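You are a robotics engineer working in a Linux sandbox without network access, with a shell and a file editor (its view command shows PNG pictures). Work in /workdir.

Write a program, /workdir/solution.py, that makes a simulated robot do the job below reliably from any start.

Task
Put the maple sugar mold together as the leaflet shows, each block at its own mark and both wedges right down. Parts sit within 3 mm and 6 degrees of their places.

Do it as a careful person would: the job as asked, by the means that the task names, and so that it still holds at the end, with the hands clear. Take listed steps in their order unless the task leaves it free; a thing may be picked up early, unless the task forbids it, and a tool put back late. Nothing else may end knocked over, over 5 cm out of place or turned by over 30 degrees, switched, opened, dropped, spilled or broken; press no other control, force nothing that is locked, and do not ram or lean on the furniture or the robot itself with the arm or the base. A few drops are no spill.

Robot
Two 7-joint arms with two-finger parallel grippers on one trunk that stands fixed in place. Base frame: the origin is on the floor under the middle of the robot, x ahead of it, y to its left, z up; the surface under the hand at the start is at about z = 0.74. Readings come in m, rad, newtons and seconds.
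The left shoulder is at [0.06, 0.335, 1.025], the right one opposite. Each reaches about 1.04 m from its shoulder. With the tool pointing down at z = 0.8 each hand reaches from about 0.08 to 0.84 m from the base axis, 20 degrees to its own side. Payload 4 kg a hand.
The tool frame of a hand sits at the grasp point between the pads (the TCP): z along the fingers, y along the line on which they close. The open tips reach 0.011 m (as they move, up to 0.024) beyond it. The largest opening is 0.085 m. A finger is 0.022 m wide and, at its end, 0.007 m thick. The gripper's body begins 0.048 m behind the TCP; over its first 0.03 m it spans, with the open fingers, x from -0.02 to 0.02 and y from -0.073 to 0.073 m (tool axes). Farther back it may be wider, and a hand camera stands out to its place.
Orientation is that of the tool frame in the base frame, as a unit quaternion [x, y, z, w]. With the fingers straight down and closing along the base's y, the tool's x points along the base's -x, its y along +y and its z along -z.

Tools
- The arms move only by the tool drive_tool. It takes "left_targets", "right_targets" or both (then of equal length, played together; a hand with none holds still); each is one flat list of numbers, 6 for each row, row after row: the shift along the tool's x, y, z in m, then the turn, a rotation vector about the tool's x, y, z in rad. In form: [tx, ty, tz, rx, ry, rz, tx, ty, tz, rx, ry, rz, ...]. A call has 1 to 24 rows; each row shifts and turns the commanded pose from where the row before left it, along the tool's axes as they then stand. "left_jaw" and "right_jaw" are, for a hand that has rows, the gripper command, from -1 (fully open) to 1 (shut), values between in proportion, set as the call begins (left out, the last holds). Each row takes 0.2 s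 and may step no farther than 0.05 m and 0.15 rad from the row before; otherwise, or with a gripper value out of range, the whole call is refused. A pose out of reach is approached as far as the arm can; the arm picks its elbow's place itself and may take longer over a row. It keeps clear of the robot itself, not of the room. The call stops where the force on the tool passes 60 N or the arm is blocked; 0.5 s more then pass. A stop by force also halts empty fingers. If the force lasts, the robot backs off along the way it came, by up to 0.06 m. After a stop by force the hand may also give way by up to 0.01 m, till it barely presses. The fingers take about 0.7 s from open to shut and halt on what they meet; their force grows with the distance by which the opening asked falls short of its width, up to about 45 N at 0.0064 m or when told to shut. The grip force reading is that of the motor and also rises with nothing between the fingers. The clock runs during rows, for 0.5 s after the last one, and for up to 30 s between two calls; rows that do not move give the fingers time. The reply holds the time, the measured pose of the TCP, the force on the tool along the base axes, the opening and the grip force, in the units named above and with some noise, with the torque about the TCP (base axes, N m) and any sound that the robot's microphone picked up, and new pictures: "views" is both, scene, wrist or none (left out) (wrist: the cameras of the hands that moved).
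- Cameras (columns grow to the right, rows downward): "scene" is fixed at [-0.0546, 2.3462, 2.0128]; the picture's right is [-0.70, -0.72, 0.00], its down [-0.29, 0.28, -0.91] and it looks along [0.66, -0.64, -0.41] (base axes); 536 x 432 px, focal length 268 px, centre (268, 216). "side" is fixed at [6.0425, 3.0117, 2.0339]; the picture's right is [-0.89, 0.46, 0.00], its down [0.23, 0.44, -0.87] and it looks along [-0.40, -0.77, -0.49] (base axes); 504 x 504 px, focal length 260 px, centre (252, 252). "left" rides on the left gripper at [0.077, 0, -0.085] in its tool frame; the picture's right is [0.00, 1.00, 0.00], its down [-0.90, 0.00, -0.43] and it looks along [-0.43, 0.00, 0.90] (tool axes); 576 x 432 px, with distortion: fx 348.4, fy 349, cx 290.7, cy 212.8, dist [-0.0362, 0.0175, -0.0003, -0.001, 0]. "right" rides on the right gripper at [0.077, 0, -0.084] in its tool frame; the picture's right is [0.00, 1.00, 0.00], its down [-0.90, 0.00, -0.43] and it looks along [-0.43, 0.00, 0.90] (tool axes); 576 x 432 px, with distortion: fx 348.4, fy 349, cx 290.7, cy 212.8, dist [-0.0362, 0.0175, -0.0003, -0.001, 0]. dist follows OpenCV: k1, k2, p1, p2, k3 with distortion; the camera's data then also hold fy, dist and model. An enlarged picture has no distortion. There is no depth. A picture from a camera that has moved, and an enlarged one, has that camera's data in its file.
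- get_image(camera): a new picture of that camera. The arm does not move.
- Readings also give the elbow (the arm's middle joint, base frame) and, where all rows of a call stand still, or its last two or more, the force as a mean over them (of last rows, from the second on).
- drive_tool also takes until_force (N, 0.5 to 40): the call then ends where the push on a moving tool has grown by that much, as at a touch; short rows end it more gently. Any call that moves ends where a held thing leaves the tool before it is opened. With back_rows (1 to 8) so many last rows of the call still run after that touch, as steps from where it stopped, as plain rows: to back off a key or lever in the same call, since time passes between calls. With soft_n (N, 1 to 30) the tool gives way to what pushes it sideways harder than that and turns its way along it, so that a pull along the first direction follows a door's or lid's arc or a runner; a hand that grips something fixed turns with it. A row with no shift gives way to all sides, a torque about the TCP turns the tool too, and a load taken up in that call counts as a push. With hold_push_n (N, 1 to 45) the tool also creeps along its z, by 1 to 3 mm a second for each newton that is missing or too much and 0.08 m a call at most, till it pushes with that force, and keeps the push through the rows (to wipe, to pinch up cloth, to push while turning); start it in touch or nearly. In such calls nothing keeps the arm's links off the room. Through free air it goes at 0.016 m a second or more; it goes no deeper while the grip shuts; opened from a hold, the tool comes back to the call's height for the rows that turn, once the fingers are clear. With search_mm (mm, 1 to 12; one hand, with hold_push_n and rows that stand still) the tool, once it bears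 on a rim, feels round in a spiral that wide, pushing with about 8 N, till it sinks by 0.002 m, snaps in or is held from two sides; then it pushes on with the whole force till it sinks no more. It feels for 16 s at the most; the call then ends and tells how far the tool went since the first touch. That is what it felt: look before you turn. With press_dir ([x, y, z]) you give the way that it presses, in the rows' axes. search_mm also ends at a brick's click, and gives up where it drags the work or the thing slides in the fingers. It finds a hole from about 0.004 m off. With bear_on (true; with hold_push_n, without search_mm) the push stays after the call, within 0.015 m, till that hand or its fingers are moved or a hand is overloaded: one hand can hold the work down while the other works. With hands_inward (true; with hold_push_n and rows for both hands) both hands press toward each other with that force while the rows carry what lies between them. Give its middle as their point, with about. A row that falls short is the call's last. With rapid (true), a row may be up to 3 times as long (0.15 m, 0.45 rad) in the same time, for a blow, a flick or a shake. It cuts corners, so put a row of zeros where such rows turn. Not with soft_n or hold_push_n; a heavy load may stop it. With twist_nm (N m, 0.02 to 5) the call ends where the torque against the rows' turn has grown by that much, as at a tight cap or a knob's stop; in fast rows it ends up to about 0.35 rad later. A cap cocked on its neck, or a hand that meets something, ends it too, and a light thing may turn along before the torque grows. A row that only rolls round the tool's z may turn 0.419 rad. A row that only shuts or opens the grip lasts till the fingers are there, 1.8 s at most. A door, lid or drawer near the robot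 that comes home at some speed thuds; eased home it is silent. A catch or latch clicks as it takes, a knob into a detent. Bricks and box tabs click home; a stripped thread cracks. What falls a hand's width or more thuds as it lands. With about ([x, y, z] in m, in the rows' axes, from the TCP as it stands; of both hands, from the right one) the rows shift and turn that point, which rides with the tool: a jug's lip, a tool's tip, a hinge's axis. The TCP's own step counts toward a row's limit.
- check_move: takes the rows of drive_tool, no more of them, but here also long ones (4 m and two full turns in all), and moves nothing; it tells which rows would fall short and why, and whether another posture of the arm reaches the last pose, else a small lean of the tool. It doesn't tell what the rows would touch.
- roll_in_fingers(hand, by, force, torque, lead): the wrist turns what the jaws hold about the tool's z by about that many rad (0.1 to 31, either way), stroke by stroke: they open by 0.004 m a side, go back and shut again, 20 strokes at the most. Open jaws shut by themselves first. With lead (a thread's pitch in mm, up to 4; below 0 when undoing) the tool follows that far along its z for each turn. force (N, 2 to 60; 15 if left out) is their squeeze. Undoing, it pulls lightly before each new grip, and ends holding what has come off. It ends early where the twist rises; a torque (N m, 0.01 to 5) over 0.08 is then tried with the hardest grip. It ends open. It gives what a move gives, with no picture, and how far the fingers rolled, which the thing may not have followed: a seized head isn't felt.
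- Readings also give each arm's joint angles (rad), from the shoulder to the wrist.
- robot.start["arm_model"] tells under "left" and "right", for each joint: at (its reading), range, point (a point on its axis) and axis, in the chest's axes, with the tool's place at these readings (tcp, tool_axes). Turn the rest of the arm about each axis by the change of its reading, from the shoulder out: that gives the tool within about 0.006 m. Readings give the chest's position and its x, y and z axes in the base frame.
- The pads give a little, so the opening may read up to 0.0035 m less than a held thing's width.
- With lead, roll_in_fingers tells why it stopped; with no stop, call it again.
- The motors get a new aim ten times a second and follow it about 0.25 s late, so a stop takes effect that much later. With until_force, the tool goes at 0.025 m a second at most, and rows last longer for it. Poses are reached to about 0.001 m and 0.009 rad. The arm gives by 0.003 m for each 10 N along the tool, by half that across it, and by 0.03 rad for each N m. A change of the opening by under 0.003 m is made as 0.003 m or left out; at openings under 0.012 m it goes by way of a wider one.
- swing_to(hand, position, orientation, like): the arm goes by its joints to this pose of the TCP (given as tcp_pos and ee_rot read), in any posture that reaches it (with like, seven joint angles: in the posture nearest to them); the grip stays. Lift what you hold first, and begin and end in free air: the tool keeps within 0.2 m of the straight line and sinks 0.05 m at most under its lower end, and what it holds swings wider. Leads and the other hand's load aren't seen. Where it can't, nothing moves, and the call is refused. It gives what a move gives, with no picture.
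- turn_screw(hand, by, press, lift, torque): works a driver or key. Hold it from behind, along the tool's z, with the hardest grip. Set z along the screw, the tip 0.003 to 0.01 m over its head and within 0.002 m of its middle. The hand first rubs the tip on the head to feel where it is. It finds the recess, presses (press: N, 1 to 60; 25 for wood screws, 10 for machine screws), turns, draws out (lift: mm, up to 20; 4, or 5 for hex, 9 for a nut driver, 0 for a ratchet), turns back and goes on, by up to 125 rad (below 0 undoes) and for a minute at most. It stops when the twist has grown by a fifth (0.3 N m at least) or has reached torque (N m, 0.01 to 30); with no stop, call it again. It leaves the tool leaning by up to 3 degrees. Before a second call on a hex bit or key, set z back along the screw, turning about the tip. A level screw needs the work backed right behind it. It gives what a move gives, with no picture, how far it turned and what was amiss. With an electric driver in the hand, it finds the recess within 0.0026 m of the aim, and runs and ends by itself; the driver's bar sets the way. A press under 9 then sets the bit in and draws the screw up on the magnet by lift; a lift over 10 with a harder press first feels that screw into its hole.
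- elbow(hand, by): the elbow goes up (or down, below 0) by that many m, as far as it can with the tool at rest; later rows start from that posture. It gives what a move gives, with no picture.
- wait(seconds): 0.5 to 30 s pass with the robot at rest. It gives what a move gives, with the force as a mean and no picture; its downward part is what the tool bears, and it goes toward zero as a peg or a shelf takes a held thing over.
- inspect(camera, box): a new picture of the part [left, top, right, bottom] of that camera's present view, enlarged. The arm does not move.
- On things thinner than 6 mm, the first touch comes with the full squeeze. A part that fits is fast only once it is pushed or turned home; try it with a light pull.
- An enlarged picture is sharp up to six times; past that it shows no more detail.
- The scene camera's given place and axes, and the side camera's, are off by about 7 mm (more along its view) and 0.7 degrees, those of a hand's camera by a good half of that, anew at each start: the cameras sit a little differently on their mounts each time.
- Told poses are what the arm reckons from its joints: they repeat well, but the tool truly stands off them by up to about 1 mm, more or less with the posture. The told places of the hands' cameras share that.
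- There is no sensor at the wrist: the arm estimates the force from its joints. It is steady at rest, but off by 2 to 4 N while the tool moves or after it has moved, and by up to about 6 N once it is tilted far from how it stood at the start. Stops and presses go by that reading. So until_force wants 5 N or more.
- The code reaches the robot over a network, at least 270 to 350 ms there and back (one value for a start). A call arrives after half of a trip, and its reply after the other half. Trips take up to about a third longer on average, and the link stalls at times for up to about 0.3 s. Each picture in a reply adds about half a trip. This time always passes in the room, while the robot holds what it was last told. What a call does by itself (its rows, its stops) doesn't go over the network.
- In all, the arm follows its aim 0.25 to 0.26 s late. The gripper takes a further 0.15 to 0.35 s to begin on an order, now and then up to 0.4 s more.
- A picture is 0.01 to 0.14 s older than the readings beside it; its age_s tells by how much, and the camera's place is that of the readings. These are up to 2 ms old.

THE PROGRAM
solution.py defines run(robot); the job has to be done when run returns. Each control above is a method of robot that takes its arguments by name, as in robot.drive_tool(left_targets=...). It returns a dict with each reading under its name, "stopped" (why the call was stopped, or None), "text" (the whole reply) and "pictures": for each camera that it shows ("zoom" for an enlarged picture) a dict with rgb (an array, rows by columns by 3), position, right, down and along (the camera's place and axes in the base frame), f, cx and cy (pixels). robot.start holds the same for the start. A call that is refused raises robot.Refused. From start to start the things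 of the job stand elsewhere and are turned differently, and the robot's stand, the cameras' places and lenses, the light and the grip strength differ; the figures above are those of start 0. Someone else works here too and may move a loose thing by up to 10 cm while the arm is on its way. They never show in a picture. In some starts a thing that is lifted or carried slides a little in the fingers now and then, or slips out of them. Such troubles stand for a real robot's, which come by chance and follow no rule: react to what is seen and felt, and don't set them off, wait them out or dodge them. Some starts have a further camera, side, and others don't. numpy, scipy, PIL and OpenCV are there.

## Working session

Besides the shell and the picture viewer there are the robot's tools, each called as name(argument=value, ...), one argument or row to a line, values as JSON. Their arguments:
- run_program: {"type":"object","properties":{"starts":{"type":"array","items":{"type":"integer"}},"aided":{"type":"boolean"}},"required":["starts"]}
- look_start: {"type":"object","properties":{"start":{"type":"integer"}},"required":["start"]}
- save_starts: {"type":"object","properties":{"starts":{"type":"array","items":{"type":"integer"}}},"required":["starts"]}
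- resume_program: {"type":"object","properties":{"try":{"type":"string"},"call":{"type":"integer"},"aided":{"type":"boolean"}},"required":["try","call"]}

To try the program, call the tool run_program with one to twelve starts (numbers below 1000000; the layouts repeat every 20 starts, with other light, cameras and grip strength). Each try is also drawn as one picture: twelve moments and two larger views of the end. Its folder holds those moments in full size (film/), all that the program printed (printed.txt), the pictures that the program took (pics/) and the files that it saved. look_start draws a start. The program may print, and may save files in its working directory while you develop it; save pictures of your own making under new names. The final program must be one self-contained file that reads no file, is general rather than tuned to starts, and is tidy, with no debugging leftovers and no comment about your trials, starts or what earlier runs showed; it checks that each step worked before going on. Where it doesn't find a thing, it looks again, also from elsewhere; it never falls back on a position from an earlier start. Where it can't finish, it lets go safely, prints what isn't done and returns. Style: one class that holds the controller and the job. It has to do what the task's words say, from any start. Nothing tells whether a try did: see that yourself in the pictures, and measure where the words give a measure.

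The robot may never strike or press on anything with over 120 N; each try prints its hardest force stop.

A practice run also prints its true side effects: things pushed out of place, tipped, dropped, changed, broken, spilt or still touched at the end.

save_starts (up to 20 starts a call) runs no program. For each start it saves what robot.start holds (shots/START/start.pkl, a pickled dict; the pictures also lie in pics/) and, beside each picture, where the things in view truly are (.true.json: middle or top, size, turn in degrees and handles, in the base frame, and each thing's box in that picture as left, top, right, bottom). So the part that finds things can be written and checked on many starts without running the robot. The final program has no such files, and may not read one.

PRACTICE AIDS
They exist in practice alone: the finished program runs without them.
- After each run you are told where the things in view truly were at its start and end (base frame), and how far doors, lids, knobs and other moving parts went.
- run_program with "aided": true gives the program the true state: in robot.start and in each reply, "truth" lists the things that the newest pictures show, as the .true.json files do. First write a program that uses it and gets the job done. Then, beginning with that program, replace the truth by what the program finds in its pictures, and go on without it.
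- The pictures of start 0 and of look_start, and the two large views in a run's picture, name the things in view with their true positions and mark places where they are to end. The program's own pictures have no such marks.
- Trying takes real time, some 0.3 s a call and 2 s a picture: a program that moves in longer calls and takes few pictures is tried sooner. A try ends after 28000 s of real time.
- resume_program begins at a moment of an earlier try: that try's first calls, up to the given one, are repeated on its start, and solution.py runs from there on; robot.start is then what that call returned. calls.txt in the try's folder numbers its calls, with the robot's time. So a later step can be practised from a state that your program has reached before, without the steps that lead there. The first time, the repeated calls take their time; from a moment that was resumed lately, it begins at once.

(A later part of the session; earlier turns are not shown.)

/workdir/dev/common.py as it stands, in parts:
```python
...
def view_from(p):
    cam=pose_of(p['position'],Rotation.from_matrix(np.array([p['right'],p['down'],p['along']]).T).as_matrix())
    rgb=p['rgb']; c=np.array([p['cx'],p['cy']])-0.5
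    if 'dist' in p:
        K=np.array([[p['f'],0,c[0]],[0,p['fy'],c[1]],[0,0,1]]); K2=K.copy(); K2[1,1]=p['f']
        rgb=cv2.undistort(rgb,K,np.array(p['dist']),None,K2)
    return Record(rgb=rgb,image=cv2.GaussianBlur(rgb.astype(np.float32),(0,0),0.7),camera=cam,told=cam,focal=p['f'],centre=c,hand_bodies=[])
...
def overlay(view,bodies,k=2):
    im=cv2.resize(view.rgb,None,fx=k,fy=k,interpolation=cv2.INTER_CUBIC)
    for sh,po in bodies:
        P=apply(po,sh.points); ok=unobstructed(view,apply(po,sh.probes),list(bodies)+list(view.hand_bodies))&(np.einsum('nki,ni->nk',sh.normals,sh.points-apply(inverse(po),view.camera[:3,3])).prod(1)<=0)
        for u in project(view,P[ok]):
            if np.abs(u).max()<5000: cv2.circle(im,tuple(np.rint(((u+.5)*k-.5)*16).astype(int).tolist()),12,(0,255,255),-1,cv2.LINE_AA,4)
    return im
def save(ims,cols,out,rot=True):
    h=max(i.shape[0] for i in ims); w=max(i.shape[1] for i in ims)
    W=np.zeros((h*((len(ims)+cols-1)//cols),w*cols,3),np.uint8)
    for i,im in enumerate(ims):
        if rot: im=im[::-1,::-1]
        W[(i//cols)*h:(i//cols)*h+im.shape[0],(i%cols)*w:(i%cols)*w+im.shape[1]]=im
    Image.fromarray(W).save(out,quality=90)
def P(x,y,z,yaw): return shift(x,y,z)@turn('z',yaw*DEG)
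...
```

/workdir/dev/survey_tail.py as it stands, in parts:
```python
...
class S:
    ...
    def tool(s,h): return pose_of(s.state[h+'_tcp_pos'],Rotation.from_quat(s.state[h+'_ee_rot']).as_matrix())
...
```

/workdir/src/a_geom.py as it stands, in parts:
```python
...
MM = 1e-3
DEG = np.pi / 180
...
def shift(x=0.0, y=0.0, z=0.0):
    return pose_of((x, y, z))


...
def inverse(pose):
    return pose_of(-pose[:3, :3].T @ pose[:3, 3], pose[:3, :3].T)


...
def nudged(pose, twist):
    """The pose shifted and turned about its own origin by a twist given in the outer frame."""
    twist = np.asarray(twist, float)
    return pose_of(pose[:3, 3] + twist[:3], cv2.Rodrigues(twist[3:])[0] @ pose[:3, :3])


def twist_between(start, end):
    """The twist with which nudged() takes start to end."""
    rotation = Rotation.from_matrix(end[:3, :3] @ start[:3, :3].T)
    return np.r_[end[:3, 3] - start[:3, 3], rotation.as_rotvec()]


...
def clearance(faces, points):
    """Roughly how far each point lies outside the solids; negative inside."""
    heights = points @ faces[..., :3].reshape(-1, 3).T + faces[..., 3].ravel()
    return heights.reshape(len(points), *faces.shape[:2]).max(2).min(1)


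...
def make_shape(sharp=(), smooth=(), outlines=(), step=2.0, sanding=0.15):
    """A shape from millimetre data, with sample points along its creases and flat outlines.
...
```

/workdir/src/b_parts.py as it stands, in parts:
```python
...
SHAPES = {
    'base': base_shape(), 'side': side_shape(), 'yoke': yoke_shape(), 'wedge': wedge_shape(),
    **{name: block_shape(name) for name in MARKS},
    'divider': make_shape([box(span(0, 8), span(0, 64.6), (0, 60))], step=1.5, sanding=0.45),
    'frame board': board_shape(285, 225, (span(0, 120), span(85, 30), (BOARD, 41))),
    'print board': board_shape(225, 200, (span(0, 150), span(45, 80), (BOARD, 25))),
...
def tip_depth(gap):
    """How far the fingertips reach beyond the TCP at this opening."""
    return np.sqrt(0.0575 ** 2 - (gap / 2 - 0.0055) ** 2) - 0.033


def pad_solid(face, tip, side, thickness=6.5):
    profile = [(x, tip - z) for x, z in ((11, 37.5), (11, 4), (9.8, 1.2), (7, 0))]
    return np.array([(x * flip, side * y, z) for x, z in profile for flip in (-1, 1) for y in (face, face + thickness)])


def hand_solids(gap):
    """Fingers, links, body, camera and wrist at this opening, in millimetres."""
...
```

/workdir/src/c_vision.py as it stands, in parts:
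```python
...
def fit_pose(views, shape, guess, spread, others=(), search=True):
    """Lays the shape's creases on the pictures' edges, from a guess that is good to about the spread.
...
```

```bash
cd /workdir; cat dev/common.py dev/survey_tail.py
```

```text
import sys,json,glob,pickle,os
src=''.join(open(f).read() for f in sorted(glob.glob('/workdir/src/[a-c]*.py')))
exec(src)
from PIL import Image
np.set_printoptions(precision=2,suppress=True,linewidth=170)
def view_from(p):
    cam=pose_of(p['position'],Rotation.from_matrix(np.array([p['right'],p['down'],p['along']]).T).as_matrix())
    rgb=p['rgb']; c=np.array([p['cx'],p['cy']])-0.5
    if 'dist' in p:
        K=np.array([[p['f'],0,c[0]],[0,p['fy'],c[1]],[0,0,1]]); K2=K.copy(); K2[1,1]=p['f']
        rgb=cv2.undistort(rgb,K,np.array(p['dist']),None,K2)
    return Record(rgb=rgb,image=cv2.GaussianBlur(rgb.astype(np.float32),(0,0),0.7),camera=cam,told=cam,focal=p['f'],centre=c,hand_bodies=[])
def load_pkl(f): return view_from(pickle.load(open(f,'rb'))[0])
def load_png(f):
    p=json.load(open(f[:-4]+'.json')); p['rgb']=np.array(Image.open(f).convert('RGB')); return view_from(p)
def overlay(view,bodies,k=2):
    im=cv2.resize(view.rgb,None,fx=k,fy=k,interpolation=cv2.INTER_CUBIC)
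    for sh,po in bodies:
        P=apply(po,sh.points); ok=unobstructed(view,apply(po,sh.probes),list(bodies)+list(view.hand_bodies))&(np.einsum('nki,ni->nk',sh.normals,sh.points-apply(inverse(po),view.camera[:3,3])).prod(1)<=0)
        for u in project(view,P[ok]):
            if np.abs(u).max()<5000: cv2.circle(im,tuple(np.rint(((u+.5)*k-.5)*16).astype(int).tolist()),12,(0,255,255),-1,cv2.LINE_AA,4)
    return im
def save(ims,cols,out,rot=True):
    h=max(i.shape[0] for i in ims); w=max(i.shape[1] for i in ims)
    W=np.zeros((h*((len(ims)+cols-1)//cols),w*cols,3),np.uint8)
    for i,im in enumerate(ims):
        if rot: im=im[::-1,::-1]
        W[(i//cols)*h:(i//cols)*h+im.shape[0],(i%cols)*w:(i%cols)*w+im.shape[1]]=im
    Image.fromarray(W).save(out,quality=90)
def P(x,y,z,yaw): return shift(x,y,z)@turn('z',yaw*DEG)
def rectify(view,plane,xs,ys,res=0.2):
    X,Y=np.meshgrid(np.arange(xs[0],xs[1],res),np.arange(ys[1],ys[0],-res))
    u=project(view,apply(plane,np.stack([X,Y,0*X],-1)*MM)).astype(np.float32)
    return cv2.remap(view.rgb,u,None,cv2.INTER_CUBIC)
def gridded(view,plane,xs,ys,res=0.2,g=10):
    im=rectify(view,plane,xs,ys,res); ov=im.copy()
    for x in np.arange(np.ceil(xs[0]/g)*g,xs[1],g):
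        u=int(round((x-xs[0])/res)); cv2.line(ov,(u,0),(u,im.shape[0]),(0,255,255),1); cv2.putText(im,'%d'%x,(u+2,12),0,0.4,(255,255,255),1); cv2.putText(ov,'%d'%x,(u+2,12),0,0.4,(255,255,255),1)
    for y in np.arange(np.ceil(ys[0]/g)*g,ys[1],g):
        v=int(round((ys[1]-y)/res)); cv2.line(ov,(0,v),(im.shape[1],v),(0,255,255),1); cv2.putText(im,'%d'%y,(2,v-2),0,0.4,(255,255,255),1); cv2.putText(ov,'%d'%y,(2,v-2),0,0.4,(255,255,255),1)
    return cv2.addWeighted(im,.65,ov,.35,0)
from scipy.spatial import cKDTree
def dimfit(build,params,groups,iters=5,free=None,show=None,spread=[.004]*3+[.01]*3):
    """groups: list of [views, pose, others]"""
    names=free or list(params)
    for it in range(iters):
        sh=build(**params); D=[]
        for n in names:
            s2=build(**{**params,n:params[n]+0.01}); d,i=cKDTree(np.c_[s2.points,np.abs(s2.directions)*1e-3]).query(np.c_[sh.points,np.abs(sh.directions)*1e-3]); dd=(s2.points[i]-sh.points)/0.01; dd[d>5e-5]=0; D.append(dd)
        D=np.stack(D,2); K=len(names); N=K+6*len(groups)
        A=[];b=[];w=[]
        for g,G in enumerate(groups):
            r=fit_pose(G[0],sh,G[1],spread,G[2] if len(G)>2 else (),search=it==0); G[1]=r.pose
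            if it==iters-1: print(' support %.2f'%r.support,end='')
            for v in G[0]:
                ch,st,sl=edge_profiles(v,sh,r.pose,G[2] if len(G)>2 else (),8,5000)
                off,wt=nearest_edges(st,np.zeros(len(ch)))
                row=np.zeros((len(ch),N)); row[:,:K]=np.einsum('ni,nik->nk',sl[:,:3]@r.pose[:3,:3],D[ch]); row[:,K+6*g:K+6*g+6]=sl
                A.append(row);b.append(off);w.append(wt)
        A=np.vstack(A);b=np.concatenate(b);w=np.concatenate(w);x=np.zeros(N)
        pr=np.r_[np.ones(K)*0.5,np.tile(np.array(spread)**-2.,len(groups))]
        for wd in (3,2,1.5,1,1):
            t=w/(1+((b-A@x)/wd)**2)**2; H=(A.T*t)@A+np.diag(pr); x=np.linalg.solve(H,A.T@(t*b))
        for i,n in enumerate(names): params[n]+=x[i]
        for g,G in enumerate(groups): G[1]=nudged(G[1],x[K+6*g:K+6*g+6])
    sd=np.sqrt(np.diag(np.linalg.inv(H)))
    print('\n',', '.join('%s %.2f(%.2f)'%(n,params[n],sd[i]) for i,n in enumerate(names)))
    return build(**params)
def L(r,*ns): return [load_pkl(glob.glob(f'/workdir/runs/{r:03d}_*/{n}.pkl')[0]) for n in ns]
import pickle
def heading(pose):
    x, y, z, w = Rotation.from_matrix((pose @ DOWN.T)[:3, :3]).as_quat()
    return 2 * np.arctan2(z, w)
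def wrapped(a): return (a+np.pi)%(2*np.pi)-np.pi
class S:
    def __init__(s,robot):
        s.robot=robot; s.state=robot.start; s.views=[]
        s.mount={h:inverse(s.tool(h))@s.cam(robot.start['pictures'][h]) for h in ('left','right')}
    def cam(s,p): return pose_of(p['position'],Rotation.from_matrix(np.array([p['right'],p['down'],p['along']]).T).as_matrix())
    def tool(s,h): return pose_of(s.state[h+'_tcp_pos'],Rotation.from_quat(s.state[h+'_ee_rot']).as_matrix())
    def go(s,h,T,jaw=None,**k):
        T0=s.tool(h); sg=1 if h=='left' else -1
        az=lambda T: np.arctan2(T[1,3]-.335*sg,T[0,3]-.06)
        q7=s.state[h+'_joint angles'][6]; d=wrapped(heading(T)-heading(T0))
        pred=lambda d:q7-sg*(d-(az(T)-az(T0)))
        d=min((d,d-2*np.pi,d+2*np.pi),key=lambda d:0.15*abs(d)+3*max(0,abs(pred(d))-2.9))
        rv=Rotation.from_matrix((inverse(T0)@turn('z',-d)@T)[:3,:3]).as_rotvec()
        n=int(np.ceil(max(np.linalg.norm(T[:3,3]-T0[:3,3])/.04,(abs(d)+np.linalg.norm(rv))/.14,1)))
        P=[pose_of(T0[:3,3]+(T[:3,3]-T0[:3,3])*i/n,turn('z',d*i/n)[:3,:3]@T0[:3,:3]@cv2.Rodrigues(rv*i/n)[0]) for i in range(n+1)]
        rows=[twist_between(np.eye(4),inverse(a)@b) for a,b in zip(P,P[1:])]
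        for i in range(0,n,24):
            a={h+'_targets':np.ravel(rows[i:i+24]).tolist()}
            if jaw is not None: a[h+'_jaw']=jaw
            s.state=s.robot.drive_tool(**a,**k)
        if apart(T,s.tool(h))[0]>.004: print('go',h,T[:3,3].round(3),(twist_between(T,s.tool(h))*([1e3]*3+[1/DEG]*3)).round(1),'q7 pred %.2f'%pred(d),s.state[h+'_joint angles'],s.state['stopped'])
    def look(s,h,at,dist,yaw,pitch):
        C=shift(*at)@turn('z',yaw*DEG)@turn('y',-pitch*DEG)@DOWN@turn('z',np.pi/2)@shift(z=-dist)
        s.go(h,C@inverse(s.mount[h])); s.shot(h)
    def shot(s,h):
        H,W=s.robot.start['pictures'][h]['rgb'].shape[:2]
        o=s.robot.inspect(camera=h,box=[0,0,W,H]); p=o['pictures']['zoom']
        s.views.append(dict(p,hand=h,tool=s.tool(h),gap=s.state[h+'_finger_gap'],truth=o.get('truth')))
        pickle.dump(s.views,open('views.pkl','wb'))
def run(robot):
    s=S(robot); z=.74
    s.look('left',(.62,.34,z),.43,12,22)
    for h,g in (('right',-1),('left',1)):
        s.look(h,(.60,-.02,z),.40,-12*g,34)
        s.look(h,(.59,-.02,z),.38,35*g,12)
        s.look(h,(.58,-.02,z),.36,85*g,25)
        s.look(h,(.60,.33*g,z),.42,70*g,30)
        if g<0: s.look(h,(.58,-.33,z),.43,-12,22)
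```

```bash
cd /workdir; cat > dev/v1.py <<'E'
exec(open('/workdir/dev/common.py').read())
s=sys.argv[1]
V=pickle.load(open(f'/workdir/runs/007_start{s}/views.pkl','rb'))
print([v['rgb'].shape for v in V][:1],V[0]['f'])
print(V[0]['truth'])
save([v['rgb'] for v in V],4,'/workdir/pics/t.jpg')
E
python dev/v1.py 2
```

```text
[(435, 576, 3)] 341.8
[{'name': 'mold base', 'centre': [0.583, -0.117, 0.771], 'size': [0.286, 0.138, 0.063], 'yaw': 179.0, 'tilt': 0, 'foot_top_z': [0.74, 0.803]}, {'name': 'tree block', 'centre': [0.476, -0.469, 0.76], 'size': [0.048, 0.054, 0.019], 'yaw': 178.0, 'tilt': 0, 'foot_top_z': [0.751, 0.77]}, {'name': 'heart block', 'centre': [0.516, -0.282, 0.757], 'size': [0.048, 0.054, 0.019], 'yaw': 90.0, 'tilt': 20, 'foot_top_z': [0.74, 0.774]}, {'name': 'star block', 'centre': [0.507, -0.405, 0.76], 'size': [0.048, 0.054, 0.019], 'yaw': -90.0, 'tilt': 0, 'foot_top_z': [0.751, 0.77]}, {'name': 'divider', 'centre': [0.61, -0.345, 0.783], 'size': [0.008, 0.065, 0.06], 'yaw': -90.0, 'tilt': 0, 'foot_top_z': [0.753, 0.813]}, {'name': 'divider', 'centre': [0.61, -0.405, 0.783], 'size': [0.008, 0.065, 0.06], 'yaw': -90.0, 'tilt': 0, 'foot_top_z': [0.753, 0.813]}, {'name': 'divider', 'centre': [0.61, -0.465, 0.783], 'size': [0.008, 0.065, 0.06], 'yaw': -90.0, 'tilt': 0, 'foot_top_z': [0.753, 0.813]}, {'name': 'mold side', 'centre': [0.485, 0.2, 0.773], 'size': [0.27, 0.018, 0.045], 'yaw': -90.0, 'tilt': 0, 'foot_top_z': [0.751, 0.796]}, {'name': 'yoke', 'centre': [0.62, 0.337, 0.768], 'size': [0.022, 0.126, 0.044], 'yaw': -43.0, 'tilt': 5, 'foot_top_z': [0.74, 0.796]}, {'name': 'wedge', 'centre': [0.66, 0.235, 0.781], 'size': [0.022, 0.014, 0.058], 'yaw': -90.0, 'tilt': 0, 'foot_top_z': [0.752, 0.81]}, {'name': 'mold side', 'centre': [0.537, 0.2, 0.773],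 'size': [0.27, 0.018, 0.045], 'yaw': 90.0, 'tilt': 0, 'foot_top_z': [0.751, 0.796]}, {'name': 'yoke', 'centre': [0.692, 0.076, 0.751], 'size': [0.022, 0.126, 0.044], 'yaw': -132.0, 'tilt': 90, 'foot_top_z': [0.74, 0.762]}, {'name': 'wedge', 'centre': [0.66, 0.165, 0.781], 'size': [0.022, 0.014, 0.058], 'yaw': -90.0, 'tilt': 0, 'foot_top_z': [0.752, 0.81]}, {'name': 'mold frame board', 'centre': [0.575, 0.2, 0.76], 'size': [0.285, 0.225, 0.041], 'yaw': -90.0, 'tilt': 0, 'foot_top_z': [0.74, 0.781]}, {'name': 'lamp battery', 'centre': [0.63, 0.62, 0.881], 'size': [0.04, 0.052, 0.042], 'yaw': -86.0, 'tilt': 0, 'foot_top_z': [0.86, 0.902]}, {'name': 'mold print board', 'centre': [0.565, -0.405, 0.752], 'size': [0.225, 0.2, 0.025], 'yaw': -90.0, 'tilt': 0, 'foot_top_z': [0.74, 0.765]}]
```

View /workdir/pics/t.jpg

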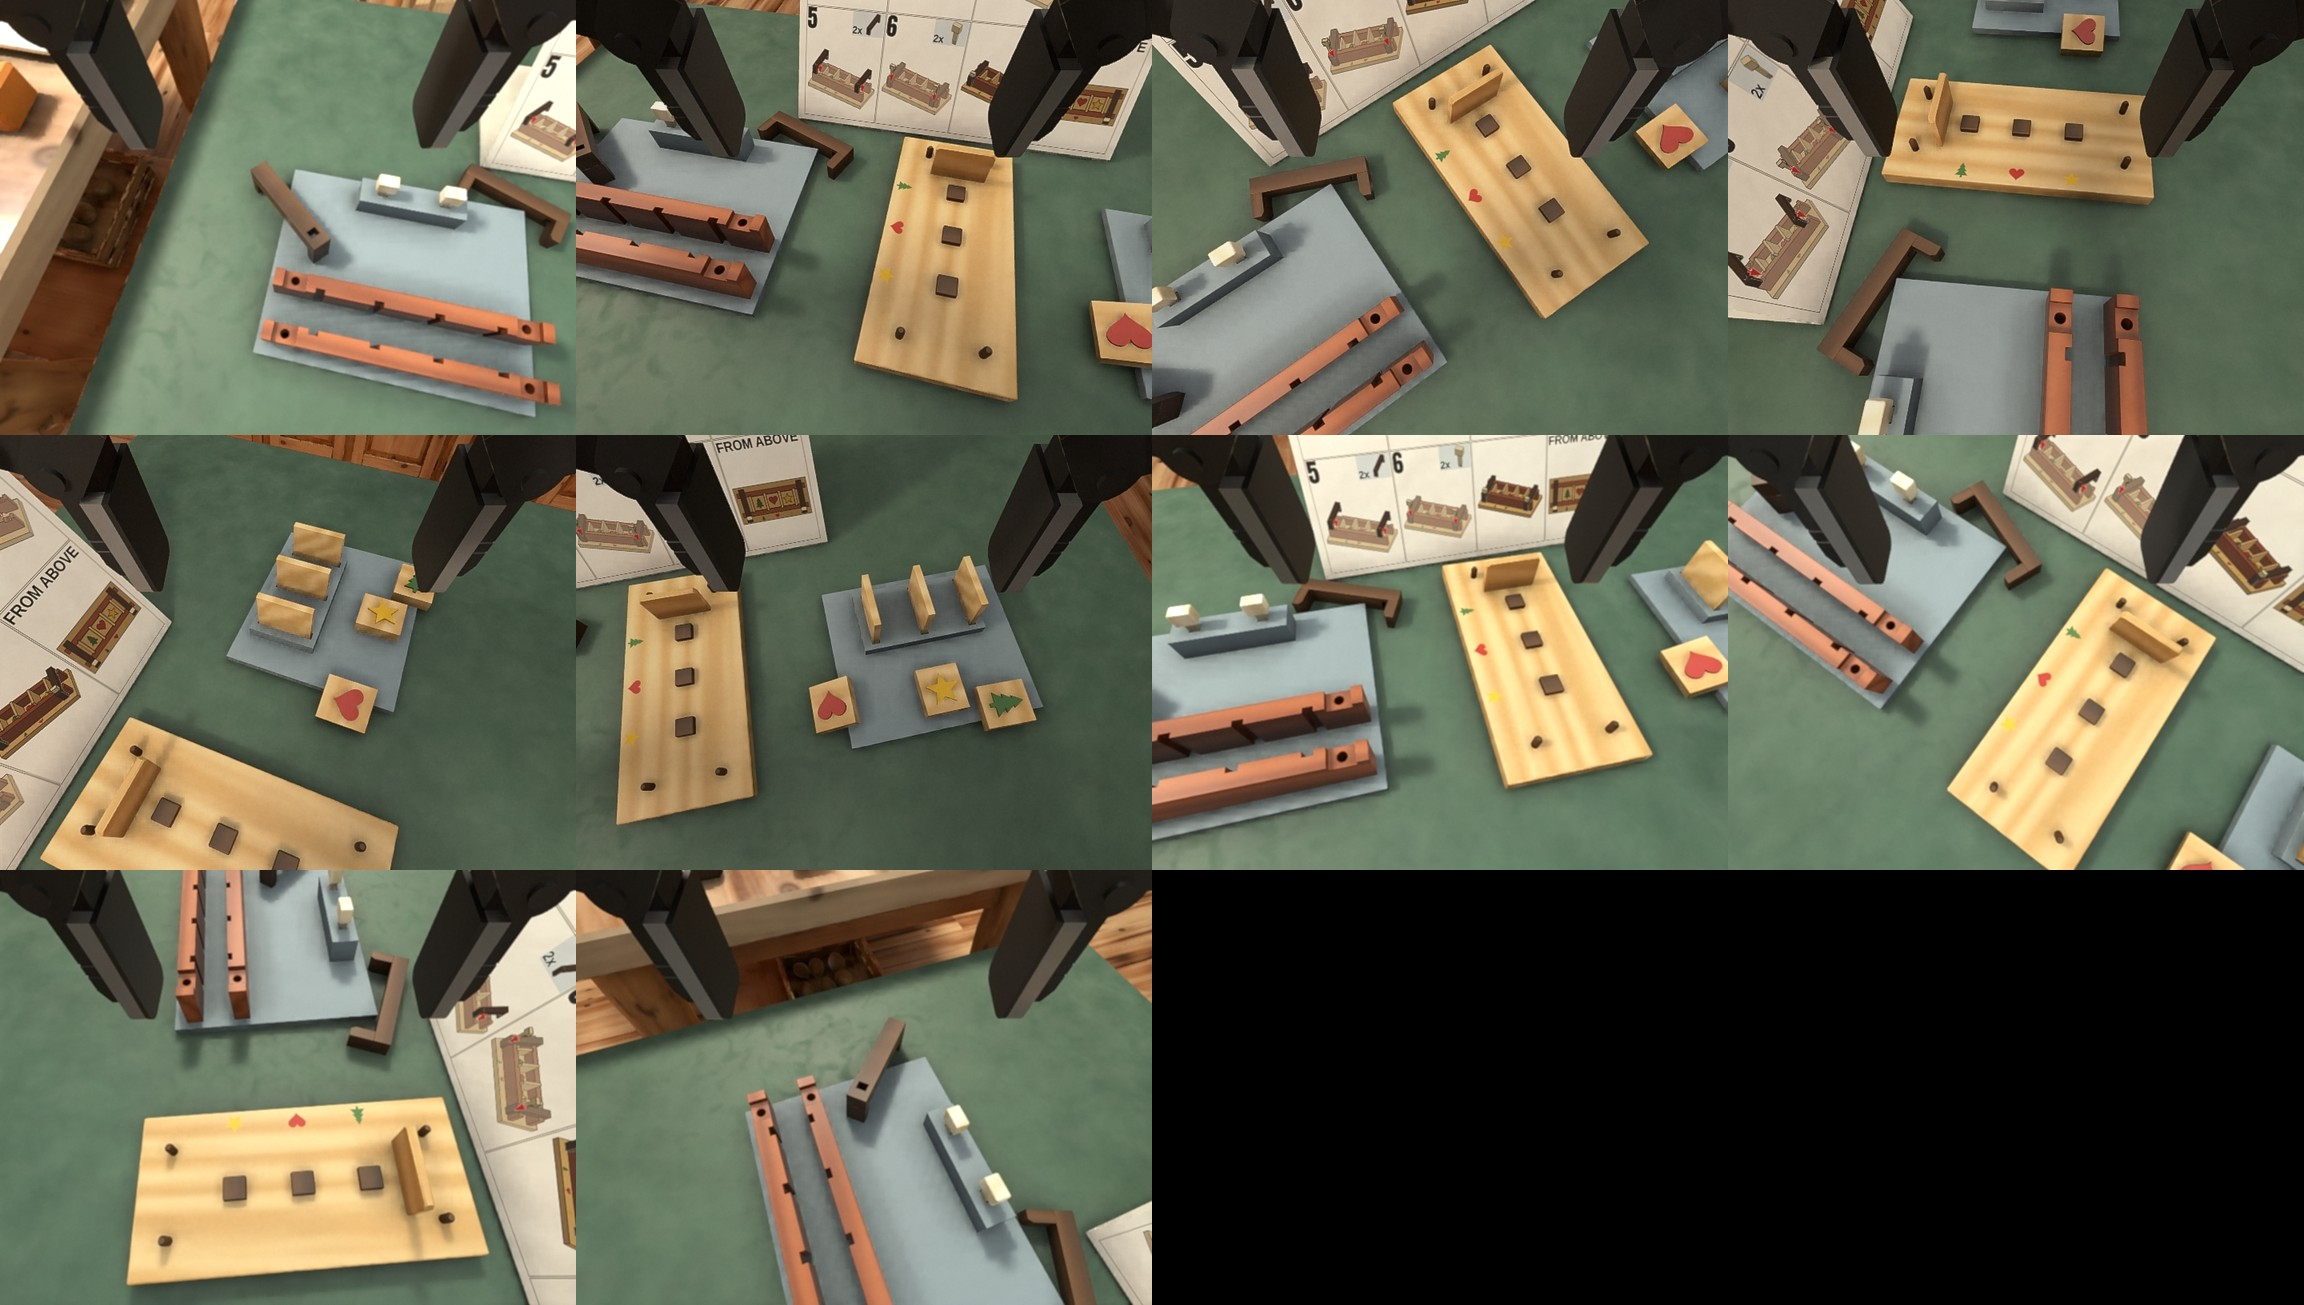

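```bash
cd /workdir; cat >> dev/common.py <<'E'
def dataset(s):
    f=f'/workdir/runs/007_start{s}/views.pkl' if s else '/workdir/runs/006_start0/views.pkl'
    V=pickle.load(open(f,'rb'))[:11]; out=[]; truth=[]
    for p in V:
        v=view_from(p); v.hand=p['hand']; v.tool=p['tool']; v.gap=p['gap']; out.append(v)
        for t in p.get('truth') or []:
            if not any(t['name']==u['name'] and np.abs(np.subtract(t['centre'],u['centre'])).max()<.004 for u in truth): truth.append(t)
    return out,truth
NAMES={'mold base':'base','tree block':'tree','heart block':'heart','star block':'star','divider':'divider','mold side':'side','yoke':'yoke','wedge':'wedge','mold frame board':'frame board','mold print board':'print board'}
def truth_pose(t):
    sh=SHAPES[NAMES[t['name']]]
    return P(*t['centre'],t['yaw'])@shift(*(-(sh.low+sh.high)/2))
STARTS=[0,2,4,6,7,10,14,16,17]
E
cat > dev/cal1.py <<'E'
exec(open('/workdir/dev/common.py').read())
import time
HAND=make_shape(smooth=hand_solids(.085),step=50)
for s in STARTS:
    V,T=dataset(s)
    t=[t for t in T if t['name']=='mold base'][0]; B0=truth_pose(t); B0[2,3]=.74
    fits=[]
    for v in V:
        v.hand_bodies=[(HAND,v.tool)]
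        r=fit_pose([v],SHAPES['base'],B0,[.008]*3+[.015]*3)
        if r.support>.55 and r.count>150: fits.append((v,r))
    hands=['left','right']
    X0={h:np.mean([inverse(v.tool)@v.camera for v in V if v.hand==h],0) for h in hands}
    def res(x,raw=False):
        out=[]; B=nudged(B0,x[12:])
        for v,r in fits:
            i=hands.index(v.hand); C=v.tool@nudged(inverse(v.tool)@v.camera,x[6*i:6*i+6])
            e=twist_between(B,C@inverse(v.camera)@r.pose)
            cov=np.linalg.inv(r.information)*4+np.diag([.0005]*3+[.0012]*3)**2
            out.append(e*([1e3]*3+[1/DEG]*3) if raw else np.linalg.solve(np.linalg.cholesky(cov),e))
        if raw: return np.array(out)
        return np.r_[np.ravel(out),x[:12]/np.tile([.005]*3+[.008]*3,2),x[15:17]/.001]
    o=least_squares(res,np.zeros(18),x_scale=.001); x=o.x; sd=np.sqrt(np.diag(np.linalg.inv(o.jac.T@o.jac)))
    k=np.array([1e3]*3+[1/DEG]*3)
    print(s,len(fits),[ '%s%.2f'%(v.hand[0],r.support) for v,r in fits]); print(x.reshape(3,6)*k); print('sd',sd[:6]*k); print('rms',np.sqrt((res(x,1)**2).mean(0)))
    for i,h in enumerate(hands):
        v=[v for v in V if v.hand==h][0]; X=nudged(inverse(v.tool)@v.camera,x[6*i:6*i+6]); print('   ',h,X[:3,3]*1e3,Rotation.from_matrix(X[:3,:3]).as_euler('zyx',True))
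E
python dev/cal1.py
```

```text
Traceback (most recent call last):
  File "/workdir/dev/cal1.py", line 23, in <module>
    o=least_squares(res,np.zeros(18),x_scale=.001); x=o.x; sd=np.sqrt(np.diag(np.linalg.inv(o.jac.T@o.jac)))
                                                                              ~~~~~~~~~~~~~^^^^^^^^^^^^^^^
numpy.linalg.LinAlgError: Singular matrix
```

```bash
cd /workdir; sed -i 's/^        if r.support>.55/        print("%.2f/%d"%(r.support,r.count),end=" ")\n        if r.support>.55/' dev/cal1.py; sed -i 's/^for s in STARTS:/for s in STARTS[1:]:/' dev/cal1.py; python dev/cal1.py
```

```text
sed: -e expression #1, char 49: unknown option to 's'
Traceback (most recent call last):
  File "/workdir/dev/cal1.py", line 23, in <module>
    o=least_squares(res,np.zeros(18),x_scale=.001); x=o.x; sd=np.sqrt(np.diag(np.linalg.inv(o.jac.T@o.jac)))
                                                                              ~~~~~~~~~~~~~^^^^^^^^^^^^^^^
numpy.linalg.LinAlgError: Singular matrix
```

```bash
cd /workdir; cat > dev/t.py <<'E'
exec(open('/workdir/dev/common.py').read())
HAND=make_shape(smooth=hand_solids(.085),step=50)
V,T=dataset(2)
t=[t for t in T if t['name']=='mold base'][0]; B0=truth_pose(t); B0[2,3]=.74
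ims=[]
for v in V:
    v.hand_bodies=[(HAND,v.tool)]
    r=fit_pose([v],SHAPES['base'],B0,[.008]*3+[.015]*3); print(r.support,r.count)
    ims.append(overlay(v,[(SHAPES['base'],r.pose)],1))
print(clearance(HAND.faces,(inverse(v.tool)@v.camera)[None,:3,3]),inverse(v.tool)@v.camera)
E
python dev/t.py
```

```text
0.0 0
0.0 0
0.0 0
0.0 0
0.0 0
0.0 0
0.0 0
0.0 0
0.0 0
0.0 0
[-0.01] [[ 0.   -0.9  -0.43  0.08]
 [ 1.    0.    0.    0.  ]
 [-0.   -0.43  0.9  -0.08]
 [ 0.    0.    0.    1.  ]]
```

```bash
cd /workdir; sed -i 's/hand_solids(.085),step/hand_solids(.085)[:7],step/; s/STARTS\[1:\]/STARTS/' dev/cal1.py; python dev/cal1.py
```

```text
0 9 ['r0.97', 'l0.96', 'l0.93', 'l0.91', 'l0.96', 'r0.96', 'r0.91', 'r0.93', 'r0.97']
[[-2.36  0.01  7.53 -0.18  0.2  -0.07]
 [-2.95 -3.26  9.63  0.24  0.02 -0.16]
 [-1.79  1.68 -2.93 -0.01  0.01  0.19]]
sd [1.23 1.09 1.36 0.14 0.2  0.12]
rms [0.57 0.78 0.57 0.42 0.1  0.06]
    left [ 76.01  -0.23 -76.08] [ 89.76 -25.2   -0.16]
    right [ 73.58  -2.36 -73.38] [ 89.73 -25.41   0.3 ]
2 8 ['r0.92', 'r0.92', 'r0.93', 'r0.94', 'r0.87', 'l0.83', 'l0.93', 'l0.92']
[[-0.12 -0.07  6.32 -0.1  -0.2   0.02]
 [-0.21  0.46  1.14 -0.04  0.35 -0.14]
 [-0.26  0.4  -0.47 -0.01  0.    0.26]]
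sd [1.38 1.57 1.68 0.24 0.23 0.16]
rms [0.24 0.24 0.22 0.18 0.08 0.03]
    left [ 77.66   0.12 -77.74] [ 89.99 -25.62  -0.06]
    right [ 77.44   1.11 -82.58] [ 89.76 -24.97  -0.21]
4 9 ['l0.81', 'r0.83', 'r0.86', 'r0.84', 'r0.90', 'l0.86', 'l0.85', 'l0.84', 'l0.90']
[[-3.63  0.9   4.3  -0.02  0.24  0.01]
 [-2.19 -1.51 -2.27 -0.22  0.11  0.03]
 [-1.34  0.34 -1.19  0.   -0.01 -0.15]]
sd [1.1  1.17 1.87 0.13 0.17 0.11]
rms [0.79 0.57 1.03 0.14 0.19 0.11]
    left [ 74.58   1.02 -79.67] [ 90.15 -25.38   0.09]
    right [ 74.85  -1.39 -86.09] [ 90.05 -25.49  -0.33]
6 8 ['l0.96', 'r0.86', 'r0.85', 'r0.86', 'r0.86', 'l0.80', 'l0.89', 'l0.87']
[[ 0.01  1.7  -0.6   0.37  0.1  -0.37]
 [-2.1   2.12  5.41 -0.08  0.29 -0.12]
 [ 1.03  1.09 -0.27  0.   -0.02  0.55]]
sd [1.21 1.37 1.7  0.18 0.2  0.13]
rms [0.69 0.55 1.08 0.37 0.15 0.06]
    left [ 75.61   1.44 -84.2 ] [ 89.82 -25.49   0.05]
    right [ 74.62   1.35 -77.87] [ 90.02 -25.25  -0.38]
7 8 ['l0.90', 'r0.84', 'r0.93', 'r0.90', 'r0.94', 'l0.87', 'l0.94', 'l0.92']
[[-2.74  2.66 -6.54 -0.05 -0.17 -0.06]
 [-1.07 -0.67  2.22 -0.05 -0.   -0.07]
 [-1.17  0.2  -1.42  0.    0.   -0.33]]
sd [1.29 1.22 1.65 0.17 0.21 0.11]
rms [0.31 0.38 0.4  0.25 0.11 0.06]
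    left [ 75.13   2.67 -89.98] [ 89.99 -25.56  -0.12]
    right [ 76.73  -1.03 -81.42] [ 89.91 -25.55  -0.34]
10 8 ['r0.90', 'r0.92', 'r0.91', 'r0.89', 'r0.90', 'l0.85', 'l0.79', 'l0.94']
[[-1.34  2.62 -0.76 -0.15  0.13 -0.19]
 [-4.25 -2.13  6.28  0.26  0.08  0.25]
 [-0.66 -1.94  0.32 -0.01  0.01 -0.14]]
sd [1.32 1.52 1.9  0.24 0.2  0.17]
rms [0.33 0.38 0.45 0.28 0.16 0.08]
    left [ 76.14   1.41 -84.75] [ 89.68 -25.25  -0.56]
    right [ 73.16  -1.9  -77.33] [ 90.14 -25.37   0.42]
14 9 ['l0.95', 'r0.87', 'r0.93', 'r0.90', 'r0.90', 'r0.89', 'l0.84', 'l0.82', 'l0.90']
[[-5.26  1.54  3.18  0.08  0.05 -0.64]
 [-2.38  0.44 -2.85 -0.21  0.11 -0.42]
 [-0.85  0.06 -0.5   0.    0.01 -0.37]]
sd [1.34 1.41 1.84 0.19 0.22 0.12]
rms [0.51 0.32 0.58 0.13 0.19 0.07]
    left [ 72.8   -0.17 -80.71] [ 89.24 -25.51  -0.3 ]
    right [ 75.01   0.04 -86.74] [ 89.45 -25.4   -0.55]
16 8 ['l0.89', 'r0.79', 'r0.92', 'r0.91', 'r0.91', 'l0.94', 'l0.95', 'l0.93']
[[-0.22 -1.7  -3.35 -0.2  -0.24  0.28]
 [-4.12 -0.77  3.89  0.25 -0.14 -0.25]
 [ 0.81 -0.12 -1.16  0.   -0.01  0.31]]
sd [1.46 1.35 1.58 0.19 0.24 0.11]
rms [0.2  0.24 0.35 0.15 0.21 0.05]
    left [ 76.55  -0.73 -87.77] [ 90.27 -25.72   0.01]
    right [ 72.61  -1.17 -79.89] [ 89.68 -25.64   0.09]
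17 9 ['l0.96', 'r0.83', 'r0.86', 'r0.80', 'r0.86', 'r0.69', 'l0.88', 'l0.91', 'l0.91']
[[-1.97 -1.06  2.46  0.1  -0.25  0.47]
 [-2.18  0.15  0.42 -0.06  0.21 -0.27]
 [-1.2  -0.08  0.33 -0.01  0.   -0.19]]
sd [1.31 1.34 1.74 0.18 0.22 0.11]
rms [0.21 0.34 0.38 0.15 0.15 0.06]
    left [ 75.52  -2.66 -81.14] [ 90.55 -25.69   0.23]
    right [ 74.91   0.03 -83.43] [ 89.54 -25.13  -0.2 ]
```

```bash
cd /workdir; cat > dev/cal2.py <<'E'
exec(open('/workdir/dev/common.py').read())
HAND=make_shape(smooth=hand_solids(.085)[:7],step=50)
def pads(gap,tip=0,w=0): 
    return make_shape([pad_solid(gap/2/MM+w,tip_depth(gap)/MM+tip,s) for s in (-1,1)],step=1,sanding=0)
PADS=pads(.085)
k=np.array([1e3]*3+[1/DEG]*3)
ims=[]; allv=[]
for s in STARTS:
    V,T=dataset(s)
    t=[t for t in T if t['name']=='mold base'][0]; B0=truth_pose(t); B0[2,3]=.74
    fits=[]
    for v in V:
        v.hand_bodies=[(HAND,v.tool)]
        r=fit_pose([v],SHAPES['base'],B0,[.008]*3+[.015]*3)
        if r.support>.55 and r.count>150: fits.append((v,r))
    hands=['left','right']
    def res(x,raw=False):
        out=[]; B=nudged(B0,x[12:])
        for v,r in fits:
            i=hands.index(v.hand); C=v.tool@nudged(inverse(v.tool)@v.camera,x[6*i:6*i+6])
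            e=twist_between(B,C@inverse(v.camera)@r.pose)
            cov=np.linalg.inv(r.information)*4+np.diag([.0005]*3+[.0012]*3)**2
            out.append(e*k if raw else np.linalg.solve(np.linalg.cholesky(cov),e))
        if raw: return np.array(out)
        return np.r_[np.ravel(out),x[:12]/np.tile([.005]*3+[.008]*3,2),x[15:17]/.001]
    o=least_squares(res,np.zeros(18),x_scale=.001); x=o.x
    for i,h in enumerate(hands):
        W=[Record(**{**vars(v),'camera':nudged(inverse(v.tool)@v.camera,x[6*i:6*i+6]),'hand_bodies':[]}) for v in V if v.hand==h and v.gap>.083]
        r=fit_pose(W,PADS,np.eye(4),[.003]*3+[.002]*3)
        print(s,h,'gap %.4f'%W[0].gap,'%.2f'%r.support,twist_between(np.eye(4),r.pose)*k,np.sqrt(np.diag(np.linalg.inv(r.information)))*k)
        if len(ims)<6: ims.append(overlay(W[1],[(PADS,r.pose)],2)[500:])
save(ims,2,'/workdir/pics/t.jpg')
E
python dev/cal2.py
```

```text
0 left gap 0.0853 0.39 [ 2.33 -0.17  0.02  0.   -0.   -0.01] [0.1  0.07 0.12 0.1  0.11 0.1 ]
0 right gap 0.0853 0.61 [ 0.4   0.43  2.92 -0.01 -0.   -0.  ] [0.09 0.06 0.1  0.09 0.11 0.1 ]
2 left gap 0.0853 0.38 [ 1.39 -0.02 -0.27 -0.01 -0.    0.02] [0.13 0.08 0.14 0.1  0.11 0.1 ]
2 right gap 0.0853 0.47 [ 1.44 -0.27  0.72 -0.   -0.    0.  ] [0.12 0.07 0.12 0.1  0.11 0.1 ]
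4 left gap 0.0853 0.52 [-0.06  0.51  1.06  0.02 -0.   -0.01] [0.11 0.06 0.1  0.1  0.11 0.1 ]
4 right gap 0.0853 0.62 [-0.23 -0.51  0.8   0.01 -0.   -0.  ] [0.1  0.06 0.13 0.1  0.11 0.1 ]
6 left gap 0.0851 0.38 [ 0.54 -0.68 -1.06  0.   -0.01 -0.01] [0.13 0.08 0.13 0.1  0.11 0.1 ]
6 right gap 0.0851 0.55 [ 0.27  0.46  0.81  0.02 -0.   -0.02] [0.1  0.06 0.1  0.1  0.11 0.1 ]
7 left gap 0.0853 0.43 [ 0.61  2.13  0.56  0.01 -0.   -0.01] [0.12 0.07 0.15 0.1  0.11 0.1 ]
7 right gap 0.0853 0.62 [ 0.38 -0.74  1.07  0.   -0.01 -0.02] [0.1  0.06 0.1  0.09 0.11 0.1 ]
10 left gap 0.0853 0.46 [ 1.39  0.35 -1.17  0.01  0.   -0.01] [0.11 0.07 0.12 0.1  0.11 0.1 ]
10 right gap 0.0853 0.55 [ 0.13 -1.22 -1.17  0.01 -0.   -0.  ] [0.09 0.06 0.1  0.09 0.11 0.1 ]
14 left gap 0.0853 0.39 [ 1.21 -1.24 -2.31  0.01 -0.   -0.01] [0.12 0.08 0.11 0.1  0.11 0.1 ]
14 right gap 0.0853 0.66 [ 0.11 -0.39  0.64  0.   -0.01  0.  ] [0.09 0.06 0.13 0.09 0.11 0.1 ]
16 left gap 0.0853 0.38 [-0.17  0.07  0.26  0.   -0.   -0.01] [0.13 0.08 0.15 0.1  0.11 0.1 ]
16 right gap 0.0853 0.48 [-0.62 -0.65  0.94 -0.   -0.   -0.  ] [0.11 0.07 0.11 0.1  0.11 0.1 ]
17 left gap 0.0851 0.50 [ 1.17  1.07 -0.86  0.01 -0.   -0.  ] [0.11 0.06 0.1  0.1  0.11 0.1 ]
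17 right gap 0.0851 0.57 [-0.02 -0.14  0.22 -0.01 -0.    0.01] [0.11 0.06 0.11 0.1  0.11 0.1 ]
```

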